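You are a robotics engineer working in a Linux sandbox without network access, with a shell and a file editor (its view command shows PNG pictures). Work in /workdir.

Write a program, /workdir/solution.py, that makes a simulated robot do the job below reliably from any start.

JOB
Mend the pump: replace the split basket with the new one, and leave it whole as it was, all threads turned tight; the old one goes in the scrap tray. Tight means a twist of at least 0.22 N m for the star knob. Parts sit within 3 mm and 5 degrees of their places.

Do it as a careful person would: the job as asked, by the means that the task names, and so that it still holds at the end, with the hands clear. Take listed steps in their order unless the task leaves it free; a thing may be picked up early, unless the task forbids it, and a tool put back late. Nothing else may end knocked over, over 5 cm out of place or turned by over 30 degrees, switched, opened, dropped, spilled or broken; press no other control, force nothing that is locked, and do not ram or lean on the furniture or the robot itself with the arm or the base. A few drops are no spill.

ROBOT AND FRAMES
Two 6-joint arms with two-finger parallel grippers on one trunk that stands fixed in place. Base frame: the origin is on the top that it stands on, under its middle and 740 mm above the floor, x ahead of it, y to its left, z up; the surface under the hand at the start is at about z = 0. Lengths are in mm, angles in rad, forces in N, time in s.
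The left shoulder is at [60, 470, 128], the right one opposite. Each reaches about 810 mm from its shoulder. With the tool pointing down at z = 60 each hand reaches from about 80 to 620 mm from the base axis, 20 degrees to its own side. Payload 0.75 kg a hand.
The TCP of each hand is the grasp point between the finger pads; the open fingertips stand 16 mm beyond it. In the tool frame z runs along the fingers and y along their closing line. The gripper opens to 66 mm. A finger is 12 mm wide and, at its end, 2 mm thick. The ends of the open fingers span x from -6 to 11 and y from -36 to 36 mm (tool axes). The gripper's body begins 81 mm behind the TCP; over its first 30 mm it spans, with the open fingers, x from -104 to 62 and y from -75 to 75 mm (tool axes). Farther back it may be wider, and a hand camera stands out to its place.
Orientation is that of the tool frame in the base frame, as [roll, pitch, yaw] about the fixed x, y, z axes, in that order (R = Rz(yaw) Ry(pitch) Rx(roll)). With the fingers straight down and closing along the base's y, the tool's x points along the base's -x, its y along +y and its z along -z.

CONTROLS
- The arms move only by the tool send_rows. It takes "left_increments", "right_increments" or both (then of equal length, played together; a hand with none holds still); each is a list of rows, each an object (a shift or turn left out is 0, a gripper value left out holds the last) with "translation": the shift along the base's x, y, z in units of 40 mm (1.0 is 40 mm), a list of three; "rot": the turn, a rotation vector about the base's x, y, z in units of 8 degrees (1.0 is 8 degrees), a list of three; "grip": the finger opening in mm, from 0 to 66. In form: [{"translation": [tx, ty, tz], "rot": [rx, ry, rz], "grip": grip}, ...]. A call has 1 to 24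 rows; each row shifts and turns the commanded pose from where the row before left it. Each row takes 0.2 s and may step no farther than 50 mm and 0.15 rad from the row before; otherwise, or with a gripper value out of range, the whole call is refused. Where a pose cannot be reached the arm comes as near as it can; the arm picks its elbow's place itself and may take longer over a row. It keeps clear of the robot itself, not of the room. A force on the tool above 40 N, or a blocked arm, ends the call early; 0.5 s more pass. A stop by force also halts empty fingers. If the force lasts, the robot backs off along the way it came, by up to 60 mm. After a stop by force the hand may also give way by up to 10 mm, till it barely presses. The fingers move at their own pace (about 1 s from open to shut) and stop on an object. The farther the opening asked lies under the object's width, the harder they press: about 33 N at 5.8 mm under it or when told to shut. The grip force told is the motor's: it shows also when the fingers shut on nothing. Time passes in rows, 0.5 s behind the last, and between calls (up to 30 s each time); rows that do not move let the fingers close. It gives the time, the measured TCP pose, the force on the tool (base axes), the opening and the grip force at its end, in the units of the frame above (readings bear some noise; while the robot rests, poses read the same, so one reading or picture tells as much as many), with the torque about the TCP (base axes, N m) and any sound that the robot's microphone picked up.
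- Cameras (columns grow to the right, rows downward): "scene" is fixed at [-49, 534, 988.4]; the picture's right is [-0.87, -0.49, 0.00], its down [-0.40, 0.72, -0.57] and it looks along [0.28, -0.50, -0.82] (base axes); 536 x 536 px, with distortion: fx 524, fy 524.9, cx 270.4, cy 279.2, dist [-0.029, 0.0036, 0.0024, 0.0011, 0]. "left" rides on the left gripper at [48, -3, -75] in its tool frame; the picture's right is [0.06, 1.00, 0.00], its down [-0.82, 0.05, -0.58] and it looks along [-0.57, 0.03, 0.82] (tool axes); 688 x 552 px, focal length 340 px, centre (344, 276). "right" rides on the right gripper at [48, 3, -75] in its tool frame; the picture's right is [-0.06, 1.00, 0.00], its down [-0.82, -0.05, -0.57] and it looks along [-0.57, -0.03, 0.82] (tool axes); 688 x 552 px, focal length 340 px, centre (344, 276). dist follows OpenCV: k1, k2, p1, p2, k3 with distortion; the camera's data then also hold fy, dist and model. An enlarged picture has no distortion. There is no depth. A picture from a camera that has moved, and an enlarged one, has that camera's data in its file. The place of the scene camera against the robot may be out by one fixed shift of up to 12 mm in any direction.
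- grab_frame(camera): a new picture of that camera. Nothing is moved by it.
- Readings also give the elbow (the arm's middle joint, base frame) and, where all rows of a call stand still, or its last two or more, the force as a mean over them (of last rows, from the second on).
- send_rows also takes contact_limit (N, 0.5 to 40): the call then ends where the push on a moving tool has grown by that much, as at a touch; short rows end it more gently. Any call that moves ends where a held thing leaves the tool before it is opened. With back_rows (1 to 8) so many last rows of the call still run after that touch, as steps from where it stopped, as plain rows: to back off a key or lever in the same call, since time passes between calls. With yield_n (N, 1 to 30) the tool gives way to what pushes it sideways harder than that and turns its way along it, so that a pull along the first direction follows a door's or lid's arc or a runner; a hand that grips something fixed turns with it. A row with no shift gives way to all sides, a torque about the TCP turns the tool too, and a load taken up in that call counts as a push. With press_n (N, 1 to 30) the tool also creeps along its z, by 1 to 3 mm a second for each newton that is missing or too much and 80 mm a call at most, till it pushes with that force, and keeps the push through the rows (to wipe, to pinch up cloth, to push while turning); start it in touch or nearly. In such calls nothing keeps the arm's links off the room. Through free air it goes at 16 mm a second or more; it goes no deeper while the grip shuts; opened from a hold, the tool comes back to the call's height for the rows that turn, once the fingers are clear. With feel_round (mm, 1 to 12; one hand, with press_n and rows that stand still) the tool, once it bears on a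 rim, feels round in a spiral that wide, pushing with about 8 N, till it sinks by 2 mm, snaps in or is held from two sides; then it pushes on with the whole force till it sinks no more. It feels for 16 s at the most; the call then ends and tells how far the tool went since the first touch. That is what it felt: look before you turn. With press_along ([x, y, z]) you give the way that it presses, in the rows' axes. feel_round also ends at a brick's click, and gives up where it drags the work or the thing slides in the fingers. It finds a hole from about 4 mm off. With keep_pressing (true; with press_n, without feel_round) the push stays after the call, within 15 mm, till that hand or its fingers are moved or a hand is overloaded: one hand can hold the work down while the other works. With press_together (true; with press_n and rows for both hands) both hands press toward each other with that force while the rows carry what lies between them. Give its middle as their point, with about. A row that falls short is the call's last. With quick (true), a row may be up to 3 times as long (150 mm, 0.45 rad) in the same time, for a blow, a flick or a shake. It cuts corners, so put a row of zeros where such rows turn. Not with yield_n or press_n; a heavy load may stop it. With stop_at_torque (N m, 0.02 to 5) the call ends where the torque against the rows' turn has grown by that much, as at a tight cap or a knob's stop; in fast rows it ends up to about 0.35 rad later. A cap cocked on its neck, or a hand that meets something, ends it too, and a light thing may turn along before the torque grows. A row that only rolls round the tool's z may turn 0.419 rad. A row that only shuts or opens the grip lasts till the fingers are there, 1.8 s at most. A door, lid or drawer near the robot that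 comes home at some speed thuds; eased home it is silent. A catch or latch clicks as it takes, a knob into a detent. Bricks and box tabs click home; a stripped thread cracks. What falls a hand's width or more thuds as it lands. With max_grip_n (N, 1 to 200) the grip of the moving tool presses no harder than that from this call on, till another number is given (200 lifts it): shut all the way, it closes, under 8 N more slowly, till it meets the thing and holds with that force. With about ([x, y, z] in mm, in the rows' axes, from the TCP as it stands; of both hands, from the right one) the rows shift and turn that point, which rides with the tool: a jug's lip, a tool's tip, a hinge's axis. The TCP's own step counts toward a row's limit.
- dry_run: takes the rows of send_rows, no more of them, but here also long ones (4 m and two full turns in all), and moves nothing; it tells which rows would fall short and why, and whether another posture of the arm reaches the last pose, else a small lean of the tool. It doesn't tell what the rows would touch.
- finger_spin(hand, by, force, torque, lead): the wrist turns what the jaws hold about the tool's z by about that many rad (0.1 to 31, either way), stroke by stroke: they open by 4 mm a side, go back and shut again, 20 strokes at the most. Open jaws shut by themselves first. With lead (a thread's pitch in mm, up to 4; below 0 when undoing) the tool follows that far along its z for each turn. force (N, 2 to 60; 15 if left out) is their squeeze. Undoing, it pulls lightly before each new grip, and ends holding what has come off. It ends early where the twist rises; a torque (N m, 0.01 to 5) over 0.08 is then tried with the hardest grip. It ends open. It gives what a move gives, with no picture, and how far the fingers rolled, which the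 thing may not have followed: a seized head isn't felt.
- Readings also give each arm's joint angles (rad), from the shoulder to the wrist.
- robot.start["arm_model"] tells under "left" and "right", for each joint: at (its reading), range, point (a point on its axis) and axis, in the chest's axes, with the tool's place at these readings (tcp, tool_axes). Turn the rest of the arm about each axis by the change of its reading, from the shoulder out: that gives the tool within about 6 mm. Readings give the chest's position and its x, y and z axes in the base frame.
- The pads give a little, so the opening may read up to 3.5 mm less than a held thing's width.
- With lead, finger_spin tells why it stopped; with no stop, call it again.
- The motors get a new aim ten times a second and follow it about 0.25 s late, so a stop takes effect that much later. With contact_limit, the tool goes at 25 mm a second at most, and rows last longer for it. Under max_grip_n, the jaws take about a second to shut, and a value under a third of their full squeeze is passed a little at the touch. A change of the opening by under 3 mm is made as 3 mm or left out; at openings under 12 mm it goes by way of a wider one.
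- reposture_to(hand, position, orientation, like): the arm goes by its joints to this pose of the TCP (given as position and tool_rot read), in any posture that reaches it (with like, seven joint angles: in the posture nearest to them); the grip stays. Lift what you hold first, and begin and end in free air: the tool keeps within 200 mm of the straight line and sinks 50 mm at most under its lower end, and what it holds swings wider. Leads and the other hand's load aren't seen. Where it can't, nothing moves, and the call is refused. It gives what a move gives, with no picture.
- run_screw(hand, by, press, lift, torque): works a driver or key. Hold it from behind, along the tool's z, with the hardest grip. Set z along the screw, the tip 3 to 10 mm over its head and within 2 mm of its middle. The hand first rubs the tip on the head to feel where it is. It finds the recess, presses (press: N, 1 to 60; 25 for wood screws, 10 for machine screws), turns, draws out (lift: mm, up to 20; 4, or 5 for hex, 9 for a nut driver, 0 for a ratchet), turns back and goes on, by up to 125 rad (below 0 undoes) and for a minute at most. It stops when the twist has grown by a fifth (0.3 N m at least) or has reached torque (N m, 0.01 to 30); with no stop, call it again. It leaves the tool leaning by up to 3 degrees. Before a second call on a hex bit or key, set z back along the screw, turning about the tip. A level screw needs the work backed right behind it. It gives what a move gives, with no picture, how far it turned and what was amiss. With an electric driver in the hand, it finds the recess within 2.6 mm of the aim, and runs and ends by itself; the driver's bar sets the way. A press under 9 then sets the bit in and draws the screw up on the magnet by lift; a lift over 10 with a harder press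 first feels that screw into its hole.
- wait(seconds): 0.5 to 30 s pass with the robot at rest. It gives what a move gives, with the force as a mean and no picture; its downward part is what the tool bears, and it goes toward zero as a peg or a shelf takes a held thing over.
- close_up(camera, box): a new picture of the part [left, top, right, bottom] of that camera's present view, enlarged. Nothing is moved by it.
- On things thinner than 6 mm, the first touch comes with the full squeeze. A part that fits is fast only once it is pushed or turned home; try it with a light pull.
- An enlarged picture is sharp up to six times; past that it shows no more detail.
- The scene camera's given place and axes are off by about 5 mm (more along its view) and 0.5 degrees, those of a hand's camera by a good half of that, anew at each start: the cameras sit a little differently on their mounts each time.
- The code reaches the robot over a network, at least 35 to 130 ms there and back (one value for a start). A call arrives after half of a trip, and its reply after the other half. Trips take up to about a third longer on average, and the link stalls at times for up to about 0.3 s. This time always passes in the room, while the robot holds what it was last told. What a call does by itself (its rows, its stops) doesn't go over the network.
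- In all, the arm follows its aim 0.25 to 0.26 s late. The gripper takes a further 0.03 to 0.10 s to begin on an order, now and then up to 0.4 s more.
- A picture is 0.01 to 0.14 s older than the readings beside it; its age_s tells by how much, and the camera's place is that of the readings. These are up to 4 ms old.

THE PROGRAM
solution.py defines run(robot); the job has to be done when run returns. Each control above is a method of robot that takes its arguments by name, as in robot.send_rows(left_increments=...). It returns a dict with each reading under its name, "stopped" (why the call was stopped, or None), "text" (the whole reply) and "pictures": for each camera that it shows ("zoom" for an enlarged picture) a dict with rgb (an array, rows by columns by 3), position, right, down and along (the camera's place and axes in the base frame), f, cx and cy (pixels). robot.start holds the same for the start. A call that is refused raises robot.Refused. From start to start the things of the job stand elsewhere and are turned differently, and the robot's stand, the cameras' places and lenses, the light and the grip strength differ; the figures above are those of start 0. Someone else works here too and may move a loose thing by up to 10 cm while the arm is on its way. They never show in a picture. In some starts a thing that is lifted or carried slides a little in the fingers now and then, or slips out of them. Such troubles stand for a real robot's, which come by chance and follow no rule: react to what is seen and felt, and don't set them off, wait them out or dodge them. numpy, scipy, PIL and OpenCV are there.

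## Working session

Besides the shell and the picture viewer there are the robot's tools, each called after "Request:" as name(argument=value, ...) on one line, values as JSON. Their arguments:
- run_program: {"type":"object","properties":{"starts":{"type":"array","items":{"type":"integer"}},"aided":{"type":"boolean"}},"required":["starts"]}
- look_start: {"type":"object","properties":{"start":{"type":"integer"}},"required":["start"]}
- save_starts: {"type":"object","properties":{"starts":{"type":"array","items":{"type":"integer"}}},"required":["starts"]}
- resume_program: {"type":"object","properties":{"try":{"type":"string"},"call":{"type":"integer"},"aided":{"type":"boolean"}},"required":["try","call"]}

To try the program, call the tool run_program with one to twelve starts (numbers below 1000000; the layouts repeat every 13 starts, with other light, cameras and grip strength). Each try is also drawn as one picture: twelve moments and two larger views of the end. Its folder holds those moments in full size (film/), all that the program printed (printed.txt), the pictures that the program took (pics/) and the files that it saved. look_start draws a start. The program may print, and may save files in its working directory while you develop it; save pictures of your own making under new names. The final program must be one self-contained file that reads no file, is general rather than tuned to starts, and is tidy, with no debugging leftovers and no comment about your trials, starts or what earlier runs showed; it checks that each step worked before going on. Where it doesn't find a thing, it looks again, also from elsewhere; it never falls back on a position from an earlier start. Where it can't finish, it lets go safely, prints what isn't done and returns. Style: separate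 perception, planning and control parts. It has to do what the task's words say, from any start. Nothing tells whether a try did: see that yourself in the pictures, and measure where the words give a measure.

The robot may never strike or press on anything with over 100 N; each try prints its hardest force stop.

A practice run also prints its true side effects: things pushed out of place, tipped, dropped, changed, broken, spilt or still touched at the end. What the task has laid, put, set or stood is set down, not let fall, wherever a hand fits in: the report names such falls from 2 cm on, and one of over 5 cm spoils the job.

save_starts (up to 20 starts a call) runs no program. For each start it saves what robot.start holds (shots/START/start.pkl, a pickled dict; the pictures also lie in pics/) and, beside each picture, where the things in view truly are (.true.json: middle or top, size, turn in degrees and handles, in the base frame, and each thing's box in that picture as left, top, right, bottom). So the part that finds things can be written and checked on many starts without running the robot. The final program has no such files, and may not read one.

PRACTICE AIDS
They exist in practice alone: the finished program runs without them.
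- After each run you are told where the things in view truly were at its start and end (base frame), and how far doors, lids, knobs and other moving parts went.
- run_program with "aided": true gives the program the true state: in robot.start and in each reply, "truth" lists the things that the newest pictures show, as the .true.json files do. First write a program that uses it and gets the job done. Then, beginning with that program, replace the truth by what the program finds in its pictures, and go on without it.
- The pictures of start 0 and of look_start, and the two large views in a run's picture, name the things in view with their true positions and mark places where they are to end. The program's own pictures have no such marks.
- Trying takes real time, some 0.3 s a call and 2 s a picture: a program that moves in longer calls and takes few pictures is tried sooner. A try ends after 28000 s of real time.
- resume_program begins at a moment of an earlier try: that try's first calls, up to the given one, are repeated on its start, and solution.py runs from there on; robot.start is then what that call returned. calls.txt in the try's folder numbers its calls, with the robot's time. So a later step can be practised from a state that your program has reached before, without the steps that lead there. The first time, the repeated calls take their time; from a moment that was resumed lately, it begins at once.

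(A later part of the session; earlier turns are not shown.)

Request:
run_program(starts=[267,268,270,273,275,276,277,278,279,280,281,283], aided=true)

```text
start 267: the program ran to its end; ended at 3859 s after 1236 calls; force stops 0; side effects: none; picture: runs/049_start267/film.png
truly, at the start (base frame, mm): pool pump middle [278.0, -112.0, 117.0], turned -39.0 degrees; new basket middle [382.0, -446.0, 64.0], turned 80.0 degrees; strainer lid middle [222.0, -66.0, 184.0], turned -39.0 degrees; clamp bar middle [222.0, -66.0, 216.0], turned 51.0 degrees; star knob middle [169.0, -131.0, 237.0], turned -39.0 degrees; star knob middle [275.0, -1.0, 237.0], turned -39.0 degrees; split basket middle [222.0, -66.0, 117.0], turned -39.0 degrees; scrap tray top [400.0, 185.0, 4.0], turned -90.0 degrees; garden sliding door middle [567.0, 763.0, 394.0], slid to 1250.0 (shut 0.0, open 1250.0); scrap tray middle [400.0, 185.0, 18.0], turned -90.0 degrees
truly, at the end (base frame, mm): pool pump middle [279.0, -111.0, 117.0], turned -39.0 degrees; new basket middle [222.0, -64.0, 117.0], turned -40.0 degrees; strainer lid middle [222.0, -65.0, 184.0], turned -37.0 degrees; clamp bar middle [222.0, -66.0, 216.0], turned 51.0 degrees; star knob middle [287.0, -339.0, 15.0], turned -70.0 degrees; star knob middle [274.0, 0.0, 242.0], turned 89.0 degrees; split basket middle [400.0, 184.0, 68.0], turned -39.0 degrees; garden sliding door middle [567.0, 763.0, 394.0], slid to 1250.0 (shut 0.0, open 1250.0)
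truly, parts that move: garden sliding door slides from 0 (shut) to 1250 (open) mm: 1250 at the start, 1250 to 1250 on the way, 1250 at the end
FAILED dev: done
EXC Failure('dev end')
real 4062 steps left 2

start 268: the program ran to its end; ended at 1219 s after 291 calls; force stops 0; side effects: pump yoke is still touched; picture: runs/049_start268/film.png
truly, at the start (base frame, mm): pool pump middle [261.0, -70.0, 117.0], turned -90.0 degrees; new basket middle [76.0, -212.0, 64.0], turned 17.0 degrees; strainer lid middle [261.0, 3.0, 184.0], turned -90.0 degrees; clamp bar middle [261.0, 3.0, 216.0], turned 0.0 degrees; star knob middle [177.0, 3.0, 237.0], turned -90.0 degrees; star knob middle [345.0, 3.0, 237.0], turned -90.0 degrees; split basket middle [261.0, 3.0, 117.0], turned -90.0 degrees; scrap tray top [250.0, 235.0, 4.0], turned -90.0 degrees; leaflet middle [463.0, 339.0, 133.0], turned -87.0 degrees; garden sliding door middle [417.0, 813.0, 394.0], slid to 1250.0 (shut 0.0, open 1250.0); scrap tray middle [250.0, 235.0, 18.0], turned -90.0 degrees
truly, at the end (base frame, mm): pool pump middle [261.0, -70.0, 117.0], turned -90.0 degrees; new basket middle [76.0, -212.0, 64.0], turned 17.0 degrees; strainer lid middle [261.0, 3.0, 184.0], turned -90.0 degrees; clamp bar middle [295.0, 469.0, 334.0], turned 0.0 degrees; star knob middle [324.0, -501.0, 15.0], turned -143.0 degrees; star knob middle [121.0, 74.0, 15.0], turned -126.0 degrees; split basket middle [261.0, 3.0, 117.0], turned -90.0 degrees; scrap tray top [250.0, 235.0, 4.0], turned -90.0 degrees; leaflet middle [463.0, 339.0, 133.0], turned -87.0 degrees; garden sliding door middle [417.0, 813.0, 394.0], slid to 1250.0 (shut 0.0, open 1250.0); scrap tray middle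 [250.0, 235.0, 18.0], turned -90.0 degrees
truly, parts that move: garden sliding door slides from 0 (shut) to 1250 (open) mm: 1250 at the start, 1250 to 1250 on the way, 1250 at the end
While bringing the clamp bar to the table: the left hand can't get to a place for the clamp bar.
While bringing the clamp bar to the table: the left hand can't get to a place for the clamp bar.
While bringing the clamp bar to the table: the left hand can't get to a place for the clamp bar.
While bringing the clamp bar to the table: the left hand can't get to a place for the clamp bar.
While bringing the clamp bar to the table: the left hand can't get to a place for the clamp bar.
While bringing the clamp bar to the table: the left hand can't get to a place for the clamp bar.
While bringing the clamp bar to the table: the left hand can't get to a place for the clamp bar.
While bringing the clamp bar to the table: the left hand can't get to a place for the clamp bar.
While bringing the clamp bar to the table: the left hand can't get to a place for the clamp bar.
While bringing the clamp bar to the table: the left hand can't get to a place for the clamp bar.
While bringing the clamp bar to the table: the left hand can't get to a place for the clamp bar.
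While bringing the clamp bar to the table: the left hand can't get to a place for the clamp bar.
FAILED the left hand can't get to a place for the clamp bar
EXC Failure('dev end')
real 4331 steps left 8

start 270: the program ran to its end; ended at 3662 s after 1247 calls; force stops 0; side effects: none; picture: runs/049_start270/film.png
truly, at the start (base frame, mm): pool pump middle [237.0, -148.0, 117.0], turned -63.0 degrees; new basket middle [296.0, -483.0, 64.0], turned -90.0 degrees; strainer lid middle [204.0, -83.0, 184.0], turned -63.0 degrees; clamp bar middle [204.0, -83.0, 216.0], turned 27.0 degrees; star knob middle [129.0, -121.0, 237.0], turned -63.0 degrees; star knob middle [280.0, -46.0, 237.0], turned -63.0 degrees; split basket middle [204.0, -83.0, 117.0], turned -63.0 degrees; scrap tray top [400.0, 185.0, 4.0], turned -90.0 degrees; garden sliding door middle [567.0, 763.0, 394.0], slid to 1250.0 (shut 0.0, open 1250.0); scrap tray middle [400.0, 185.0, 18.0], turned -90.0 degrees; leaflet middle [624.0, 262.0, 133.0], turned -86.0 degrees
truly, at the end (base frame, mm): pool pump middle [237.0, -148.0, 117.0], turned -63.0 degrees; new basket middle [205.0, -83.0, 117.0], turned 119.0 degrees; strainer lid middle [204.0, -83.0, 184.0], turned -63.0 degrees; clamp bar middle [203.0, -83.0, 216.0], turned 27.0 degrees; star knob middle [79.0, -221.0, 15.0], turned 11.0 degrees; star knob middle [279.0, -45.0, 240.0], turned 97.0 degrees; split basket middle [399.0, 184.0, 68.0], turned -11.0 degrees; scrap tray top [400.0, 185.0, 4.0], turned -90.0 degrees; garden sliding door middle [567.0, 763.0, 394.0], slid to 1250.0 (shut 0.0, open 1250.0)
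truly, parts that move: garden sliding door slides from 0 (shut) to 1250 (open) mm: 1250 at the start, 1250 to 1250 on the way, 1250 at the end
FAILED dev: done
EXC Failure('dev end')
real 3958 steps left 2

start 273: the program ran to its end; ended at 1029 s after 398 calls; force stops 0; side effects: pump basket old is still touched; picture: runs/049_start273/film.png
truly, at the start (base frame, mm): pool pump middle [240.0, -79.0, 117.0], turned -102.0 degrees; new basket middle [305.0, -381.0, 64.0], turned -6.0 degrees; strainer lid middle [255.0, -8.0, 184.0], turned -102.0 degrees; clamp bar middle [255.0, -8.0, 216.0], turned -12.0 degrees; star knob middle [173.0, 10.0, 237.0], turned -102.0 degrees; star knob middle [337.0, -25.0, 237.0], turned -102.0 degrees; split basket middle [255.0, -8.0, 117.0], turned -102.0 degrees; scrap tray top [300.0, 235.0, 4.0], turned -90.0 degrees; garden sliding door middle [467.0, 813.0, 394.0], slid to 1250.0 (shut 0.0, open 1250.0); scrap tray middle [300.0, 235.0, 18.0], turned -90.0 degrees; leaflet middle [529.0, 191.0, 133.0], turned -92.0 degrees
truly, at the end (base frame, mm): pool pump middle [241.0, -80.0, 117.0], turned -103.0 degrees; new basket middle [305.0, -381.0, 64.0], turned -6.0 degrees; strainer lid middle [442.0, -201.0, 26.0], turned -107.0 degrees; clamp bar middle [358.0, 480.0, 7.0], turned 62.0 degrees; star knob middle [140.0, 118.0, 15.0], turned 29.0 degrees; star knob middle [420.0, -501.0, 15.0], turned 139.0 degrees; split basket middle [266.0, 469.0, 269.0], turned 179.0 degrees; garden sliding door middle [467.0, 813.0, 394.0], slid to 1250.0 (shut 0.0, open 1250.0); scrap tray middle [300.0, 235.0, 18.0], turned -90.0 degrees; leaflet middle [529.0, 191.0, 133.0], turned -92.0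 degrees
truly, parts that move: garden sliding door slides from 0 (shut) to 1250 (open) mm: 1250 at the start, 1250 to 1250 on the way, 1250 at the end
While bringing the clamp bar to the table: stopped in row 6 (left hand): the held thing left the tool; the commanded pose is now the measured one.
While bringing the split basket to the tray: the split basket finds no stand there.
While bringing the split basket to the tray: the split basket finds no stand there.
While bringing the split basket to the tray: the split basket finds no stand there.
While bringing the split basket to the tray: the split basket finds no stand there.
While bringing the split basket to the tray: the left hand can't get to a place for the split basket.
While bringing the split basket to the tray: the left hand can't get to a place for the split basket.
While bringing the split basket to the tray: the left hand can't get to a place for the split basket.
While bringing the split basket to the tray: the left hand can't get to a place for the split basket.
While bringing the split basket to the tray: the left hand can't get to a place for the split basket.
While bringing the split basket to the tray: the left hand can't get to a place for the split basket.
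While bringing the split basket to the tray: the left hand can't get to a place for the split basket.
FAILED the left hand can't get to a place for the split basket
EXC Failure('dev end')
real 1218 steps left 6

start 275: the program ran to its end; ended at 3618 s after 1119 calls; force stops 0; side effects: none; picture: runs/049_start275/film.png
truly, at the start (base frame, mm): pool pump middle [328.0, -125.0, 117.0], turned -146.0 degrees; new basket middle [264.0, -365.0, 64.0], turned 88.0 degrees; strainer lid middle [388.0, -84.0, 184.0], turned -146.0 degrees; clamp bar middle [388.0, -84.0, 216.0], turned -56.0 degrees; star knob middle [341.0, -14.0, 237.0], turned -146.0 degrees; star knob middle [436.0, -153.0, 237.0], turned -146.0 degrees; split basket middle [388.0, -84.0, 117.0], turned -146.0 degrees; scrap tray top [400.0, 185.0, 4.0], turned -90.0 degrees; garden sliding door middle [567.0, 763.0, 394.0], slid to 1250.0 (shut 0.0, open 1250.0); leaflet middle [612.0, 310.0, 133.0], turned -91.0 degrees; scrap tray middle [400.0, 185.0, 18.0], turned -90.0 degrees
truly, at the end (base frame, mm): pool pump middle [329.0, -128.0, 117.0], turned -146.0 degrees; new basket middle [390.0, -87.0, 117.0], turned 28.0 degrees; strainer lid middle [390.0, -88.0, 184.0], turned -146.0 degrees; clamp bar middle [390.0, -87.0, 216.0], turned -57.0 degrees; star knob middle [197.0, 144.0, 15.0], turned -67.0 degrees; star knob middle [437.0, -157.0, 242.0], turned 172.0 degrees; split basket middle [390.0, 186.0, 68.0], turned -131.0 degrees; scrap tray top [400.0, 185.0, 4.0], turned -90.0 degrees; garden sliding door middle [567.0, 763.0, 394.0], slid to 1250.0 (shut 0.0, open 1250.0); leaflet middle [612.0, 310.0, 133.0], turned -91.0 degrees
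truly, parts that move: garden sliding door slides from 0 (shut) to 1250 (open) mm: 1250 at the start, 1250 to 1250 on the way, 1250 at the end
While bringing the split basket to the tray: the split basket is not where it was.
FAILED dev: done
EXC Failure('dev end')
real 3960 steps left 2

start 276: the program ran to its end; ended at 3830 s after 1305 calls; force stops 0; side effects: none; picture: runs/049_start276/film.png
truly, at the start (base frame, mm): pool pump middle [199.0, -110.0, 117.0], turned -98.0 degrees; new basket middle [459.0, -138.0, 64.0], turned 78.0 degrees; strainer lid middle [209.0, -38.0, 184.0], turned -98.0 degrees; clamp bar middle [209.0, -38.0, 216.0], turned -8.0 degrees; star knob middle [126.0, -27.0, 237.0], turned -98.0 degrees; star knob middle [292.0, -49.0, 237.0], turned -98.0 degrees; split basket middle [209.0, -38.0, 117.0], turned -98.0 degrees; scrap tray top [431.0, 130.0, 4.0], turned 73.0 degrees; leaflet middle [644.0, 360.0, 133.0], turned -91.0 degrees
truly, at the end (base frame, mm): pool pump middle [203.0, -112.0, 117.0], turned -99.0 degrees; new basket middle [215.0, -39.0, 117.0], turned 81.0 degrees; strainer lid middle [214.0, -41.0, 184.0], turned -99.0 degrees; clamp bar middle [214.0, -40.0, 216.0], turned -9.0 degrees; star knob middle [385.0, 333.0, 15.0], turned -5.0 degrees; star knob middle [298.0, -53.0, 242.0], turned 95.0 degrees; split basket middle [430.0, 128.0, 68.0], turned -43.0 degrees; leaflet middle [644.0, 360.0, 133.0], turned -91.0 degrees
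FAILED dev: done
EXC Failure('dev end')
real 4092 steps left 2

start 277: the program ran to its end; ended at 3912 s after 1216 calls; force stops 0; side effects: none; picture: runs/049_start277/film.png
truly, at the start (base frame, mm): pool pump middle [236.0, -118.0, 117.0], turned -82.0 degrees; new basket middle [340.0, -390.0, 64.0], turned -94.0 degrees; strainer lid middle [226.0, -46.0, 184.0], turned -82.0 degrees; clamp bar middle [226.0, -46.0, 216.0], turned 8.0 degrees; star knob middle [143.0, -57.0, 237.0], turned -82.0 degrees; star knob middle [310.0, -35.0, 237.0], turned -82.0 degrees; split basket middle [226.0, -46.0, 117.0], turned -82.0 degrees; scrap tray top [400.0, 185.0, 4.0], turned -90.0 degrees; garden sliding door middle [567.0, 763.0, 394.0], slid to 1250.0 (shut 0.0, open 1250.0); leaflet middle [617.0, 316.0, 133.0], turned -88.0 degrees; scrap tray middle [400.0, 185.0, 18.0], turned -90.0 degrees
truly, at the end (base frame, mm): pool pump middle [237.0, -118.0, 117.0], turned -82.0 degrees; new basket middle [227.0, -46.0, 117.0], turned 99.0 degrees; strainer lid middle [227.0, -47.0, 184.0], turned -82.0 degrees; clamp bar middle [226.0, -47.0, 216.0], turned 7.0 degrees; star knob middle [441.0, -325.0, 15.0], turned -100.0 degrees; star knob middle [310.0, -35.0, 242.0], turned -88.0 degrees; split basket middle [405.0, 187.0, 68.0], turned -39.0 degrees; scrap tray top [400.0, 185.0, 4.0], turned -90.0 degrees; garden sliding door middle [567.0, 763.0, 394.0], slid to 1250.0 (shut 0.0, open 1250.0); leaflet middle [617.0, 316.0, 133.0], turned -88.0 degrees
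truly, parts that move: garden sliding door slides from 0 (shut) to 1250 (open) mm: 1250 at the start, 1250 to 1250 on the way, 1250 at the end
FAILED dev: done
EXC Failure('dev end')
real 4078 steps left 2

start 278: the program ran to its end; ended at 3829 s after 1225 calls; force stops 0; side effects: none; picture: runs/049_start278/film.png
truly, at the start (base frame, mm): pool pump middle [191.0, -97.0, 117.0], turned -85.0 degrees; new basket middle [431.0, -334.0, 64.0], turned -77.0 degrees; strainer lid middle [184.0, -24.0, 184.0], turned -85.0 degrees; clamp bar middle [184.0, -24.0, 216.0], turned 5.0 degrees; star knob middle [101.0, -32.0, 237.0], turned -85.0 degrees; star knob middle [268.0, -16.0, 237.0], turned -85.0 degrees; split basket middle [184.0, -24.0, 117.0], turned -85.0 degrees; scrap tray top [400.0, 185.0, 4.0], turned -90.0 degrees; garden sliding door middle [567.0, 763.0, 394.0], slid to 1250.0 (shut 0.0, open 1250.0); scrap tray middle [400.0, 185.0, 18.0], turned -90.0 degrees
truly, at the end (base frame, mm): pool pump middle [191.0, -98.0, 117.0], turned -84.0 degrees; new basket middle [183.0, -25.0, 117.0], turned 96.0 degrees; strainer lid middle [183.0, -26.0, 184.0], turned -83.0 degrees; clamp bar middle [184.0, -25.0, 216.0], turned 6.0 degrees; star knob middle [295.0, -339.0, 15.0], turned -76.0 degrees; star knob middle [267.0, -17.0, 242.0], turned -138.0 degrees; split basket middle [401.0, 186.0, 68.0], turned -40.0 degrees; garden sliding door middle [567.0, 763.0, 394.0], slid to 1250.0 (shut 0.0, open 1250.0)
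truly, parts that move: garden sliding door slides from 0 (shut) to 1250 (open) mm: 1250 at the start, 1250 to 1250 on the way, 1250 at the end
FAILED dev: done
EXC Failure('dev end')
real 4004 steps left 2

start 279: the program ran to its end; ended at 3836 s after 1236 calls; force stops 0; side effects: none; picture: runs/049_start279/film.png
truly, at the start (base frame, mm): pool pump middle [272.0, -103.0, 117.0], turned -85.0 degrees; new basket middle [339.0, -468.0, 64.0], turned -84.0 degrees; strainer lid middle [265.0, -30.0, 184.0], turned -85.0 degrees; clamp bar middle [265.0, -30.0, 216.0], turned 5.0 degrees; star knob middle [182.0, -38.0, 237.0], turned -85.0 degrees; star knob middle [349.0, -22.0, 237.0], turned -85.0 degrees; split basket middle [265.0, -30.0, 117.0], turned -85.0 degrees; scrap tray top [400.0, 185.0, 4.0], turned -90.0 degrees; garden sliding door middle [567.0, 763.0, 394.0], slid to 1250.0 (shut 0.0, open 1250.0); scrap tray middle [400.0, 185.0, 18.0], turned -90.0 degrees
truly, at the end (base frame, mm): pool pump middle [273.0, -104.0, 117.0], turned -85.0 degrees; new basket middle [267.0, -31.0, 117.0], turned 98.0 degrees; strainer lid middle [266.0, -31.0, 184.0], turned -88.0 degrees; clamp bar middle [266.0, -32.0, 216.0], turned 5.0 degrees; star knob middle [522.0, -518.0, 15.0], turned -117.0 degrees; star knob middle [350.0, -24.0, 242.0], turned -93.0 degrees; split basket middle [399.0, 183.0, 68.0], turned -38.0 degrees; garden sliding door middle [567.0, 763.0, 394.0], slid to 1250.0 (shut 0.0, open 1250.0)
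truly, parts that move: garden sliding door slides from 0 (shut) to 1250 (open) mm: 1250 at the start, 1250 to 1250 on the way, 1250 at the end
FAILED dev: done
EXC Failure('dev end')
real 4042 steps left 2

start 280: the program ran to its end; ended at 3761 s after 1187 calls; force stops 0; side effects: none; picture: runs/049_start280/film.png
truly, at the start (base frame, mm): pool pump middle [278.0, -112.0, 117.0], turned -39.0 degrees; new basket middle [382.0, -446.0, 64.0], turned 80.0 degrees; strainer lid middle [222.0, -66.0, 184.0], turned -39.0 degrees; clamp bar middle [222.0, -66.0, 216.0], turned 51.0 degrees; star knob middle [169.0, -131.0, 237.0], turned -39.0 degrees; star knob middle [275.0, -1.0, 237.0], turned -39.0 degrees; split basket middle [222.0, -66.0, 117.0], turned -39.0 degrees; scrap tray top [400.0, 185.0, 4.0], turned -90.0 degrees; garden sliding door middle [567.0, 763.0, 394.0], slid to 1250.0 (shut 0.0, open 1250.0); scrap tray middle [400.0, 185.0, 18.0], turned -90.0 degrees
truly, at the end (base frame, mm): pool pump middle [278.0, -112.0, 117.0], turned -39.0 degrees; new basket middle [221.0, -66.0, 117.0], turned -39.0 degrees; strainer lid middle [221.0, -65.0, 184.0], turned -42.0 degrees; clamp bar middle [222.0, -66.0, 216.0], turned 51.0 degrees; star knob middle [442.0, -34.0, 15.0], turned 5.0 degrees; star knob middle [274.0, 0.0, 242.0], turned -38.0 degrees; split basket middle [398.0, 184.0, 68.0], turned -9.0 degrees; garden sliding door middle [567.0, 763.0, 394.0], slid to 1250.0 (shut 0.0, open 1250.0)
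truly, parts that move: garden sliding door slides from 0 (shut) to 1250 (open) mm: 1250 at the start, 1250 to 1250 on the way, 1250 at the end
While bringing the strainer lid to the seat: the strainer lid is not where it was.
FAILED dev: done
EXC Failure('dev end')
real 4085 steps left 2

start 281: the program ran to its end; ended at 3688 s after 1207 calls; force stops 0; side effects: none; picture: runs/049_start281/film.png
truly, at the start (base frame, mm): pool pump middle [261.0, -70.0, 117.0], turned -90.0 degrees; new basket middle [76.0, -212.0, 64.0], turned 17.0 degrees; strainer lid middle [261.0, 3.0, 184.0], turned -90.0 degrees; clamp bar middle [261.0, 3.0, 216.0], turned 0.0 degrees; star knob middle [177.0, 3.0, 237.0], turned -90.0 degrees; star knob middle [345.0, 3.0, 237.0], turned -90.0 degrees; split basket middle [261.0, 3.0, 117.0], turned -90.0 degrees; scrap tray top [250.0, 235.0, 4.0], turned -90.0 degrees; leaflet middle [463.0, 339.0, 133.0], turned -87.0 degrees; garden sliding door middle [417.0, 813.0, 394.0], slid to 1250.0 (shut 0.0, open 1250.0); scrap tray middle [250.0, 235.0, 18.0], turned -90.0 degrees
truly, at the end (base frame, mm): pool pump middle [263.0, -70.0, 117.0], turned -90.0 degrees; new basket middle [263.0, 2.0, 117.0], turned -83.0 degrees; strainer lid middle [263.0, 3.0, 184.0], turned -96.0 degrees; clamp bar middle [263.0, 4.0, 216.0], turned 0.0 degrees; star knob middle [417.0, -519.0, 15.0], turned 122.0 degrees; star knob middle [348.0, 3.0, 242.0], turned -89.0 degrees; split basket middle [251.0, 234.0, 68.0], turned -50.0 degrees; scrap tray top [250.0, 235.0, 4.0], turned -90.0 degrees; leaflet middle [463.0, 339.0, 133.0], turned -87.0 degrees; garden sliding door middle [417.0, 813.0, 394.0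], slid to 1250.0 (shut 0.0, open 1250.0); scrap tray middle [250.0, 235.0, 18.0], turned -90.0 degrees
truly, parts that move: garden sliding door slides from 0 (shut) to 1250 (open) mm: 1250 at the start, 1250 to 1250 on the way, 1250 at the end
While bringing the clamp bar to the table: stopped in row 4 (right hand): the held thing left the tool; the commanded pose is now the measured one.
FAILED dev: done
EXC Failure('dev end')
real 4008 steps left 2

start 283: the program ran to its end; ended at 3768 s after 1313 calls; force stops 0; side effects: none; picture: runs/049_start283/film.png
truly, at the start (base frame, mm): pool pump middle [237.0, -148.0, 117.0], turned -63.0 degrees; new basket middle [296.0, -483.0, 64.0], turned -90.0 degrees; strainer lid middle [204.0, -83.0, 184.0], turned -63.0 degrees; clamp bar middle [204.0, -83.0, 216.0], turned 27.0 degrees; star knob middle [129.0, -121.0, 237.0], turned -63.0 degrees; star knob middle [280.0, -46.0, 237.0], turned -63.0 degrees; split basket middle [204.0, -83.0, 117.0], turned -63.0 degrees; scrap tray top [400.0, 185.0, 4.0], turned -90.0 degrees; garden sliding door middle [567.0, 763.0, 394.0], slid to 1250.0 (shut 0.0, open 1250.0); scrap tray middle [400.0, 185.0, 18.0], turned -90.0 degrees; leaflet middle [624.0, 262.0, 133.0], turned -86.0 degrees
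truly, at the end (base frame, mm): pool pump middle [237.0, -148.0, 117.0], turned -63.0 degrees; new basket middle [204.0, -84.0, 117.0], turned 119.0 degrees; strainer lid middle [205.0, -83.0, 184.0], turned -63.0 degrees; clamp bar middle [204.0, -84.0, 216.0], turned 27.0 degrees; star knob middle [60.0, -179.0, 15.0], turned -15.0 degrees; star knob middle [279.0, -45.0, 241.0], turned 24.0 degrees; split basket middle [399.0, 184.0, 68.0], turned -11.0 degrees; scrap tray top [400.0, 185.0, 4.0], turned -90.0 degrees; garden sliding door middle [567.0, 763.0, 394.0], slid to 1250.0 (shut 0.0, open 1250.0)
truly, parts that move: garden sliding door slides from 0 (shut) to 1250 (open) mm: 1250 at the start, 1250 to 1250 on the way, 1250 at the end
FAILED dev: done
EXC Failure('dev end')
real 4004 steps left 2
```

```bash
cd /workdir
grep -n -E '=====|!!|# |plan|FAILED|WATCH|FOLLOWED' runs/049_start268/notes.txt | sed -n '1,80p' | cut -c1-220
```

```text
1:   1    WATCH star knob [177.   3. 237.] -> [345.   3. 237.] -90.0 0
7:   7  # find pump
13:  11  # find pump
19:  15  # find new basket
25:  18  # find scrap tray
34:  33  ===== star knob table t 53.1 real 160
35:  34    plan left tilt 22 cost 63 None
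36:  34    # find pump
41:  36    plan left tilt 22 cost 63 None
42:  36    # take left
43:  36     # reach left
51:  43     # unscrew swing 0.70
129: 104        WATCH star knob [345.   3. 237.] -> [345.   3. 244.] -52.0 0
147: 119        WATCH star knob [345.   3. 244.] -> [344.   1. 273.] -73.0 2
152: 123    # set_down left
156: 133      WATCH star knob [177.   3. 237.] -> [121.  74.  15.] -126.0 0
160: 134  ===== star knob table t 403.0 real 533
161: 135    plan right tilt 4 cost 20 None
162: 135    # find pump
168: 139    plan right tilt 4 cost 20 None
169: 139    # take right
170: 139     # reach right
178: 145     # unscrew swing 1.22
226: 209        WATCH star knob [177.   3. 237.] -> [177.   3. 244.] -78.0 0
241: 230        WATCH star knob [177.   3. 244.] -> [178.   5. 269.] -60.0 5
246: 235    # set_down right
250: 245      WATCH star knob [345.   3. 237.] -> [ 324. -501.   15.] -143.0 0
254: 246  ===== clamp bar table t 722.6 real 834
255: 247    plan left tilt 16 cost 35 None
256: 247    # find pump
262: 250    plan left tilt 16 cost 35 None
263: 250    # take left
264: 250     # reach left
276: 262    !! Mishap carry the left hand can't get to a place for the clamp bar
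277: 262   # EMPTY HAND
280: 264    !! Mishap empty_hand the left hand can't get to a place for the clamp bar
281: 264   # EMPTY HAND
284: 266    !! Mishap empty_hand the left hand can't get to a place for the clamp bar
285: 266   # EMPTY HAND
288: 268    !! Mishap empty_hand the left hand can't get to a place for the clamp bar
289: 268   # EMPTY HAND
292: 270    !! Mishap empty_hand the left hand can't get to a place for the clamp bar
293: 270   # EMPTY HAND
296: 272    !! Mishap empty_hand the left hand can't get to a place for the clamp bar
297: 272   # EMPTY HAND
300: 274    !! Mishap empty_hand the left hand can't get to a place for the clamp bar
301: 274   # EMPTY HAND
304: 276    !! Mishap empty_hand the left hand can't get to a place for the clamp bar
305: 276   # EMPTY HAND
308: 278    !! Mishap empty_hand the left hand can't get to a place for the clamp bar
309: 278   # EMPTY HAND
312: 280    !! Mishap empty_hand the left hand can't get to a place for the clamp bar
313: 280   # EMPTY HAND
316: 282    !! Mishap empty_hand the left hand can't get to a place for the clamp bar
317: 282   # EMPTY HAND
320: 284    !! Mishap empty_hand the left hand can't get to a place for the clamp bar
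321: 284   !! Failure bring the left hand can't get to a place for the clamp bar
322: 284  FAILED Failure("the left hand can't get to a place for the clamp bar")
323: 284  # EMPTY HAND
326: 286   !! Mishap empty_hand the left hand can't get to a place for the clamp bar
327: 286  # EMPTY HAND
330: 288   !! Mishap empty_hand the left hand can't get to a place for the clamp bar
331: 288  # EMPTY HAND
334: 290   !! Mishap empty_hand the left hand can't get to a place for the clamp bar
```

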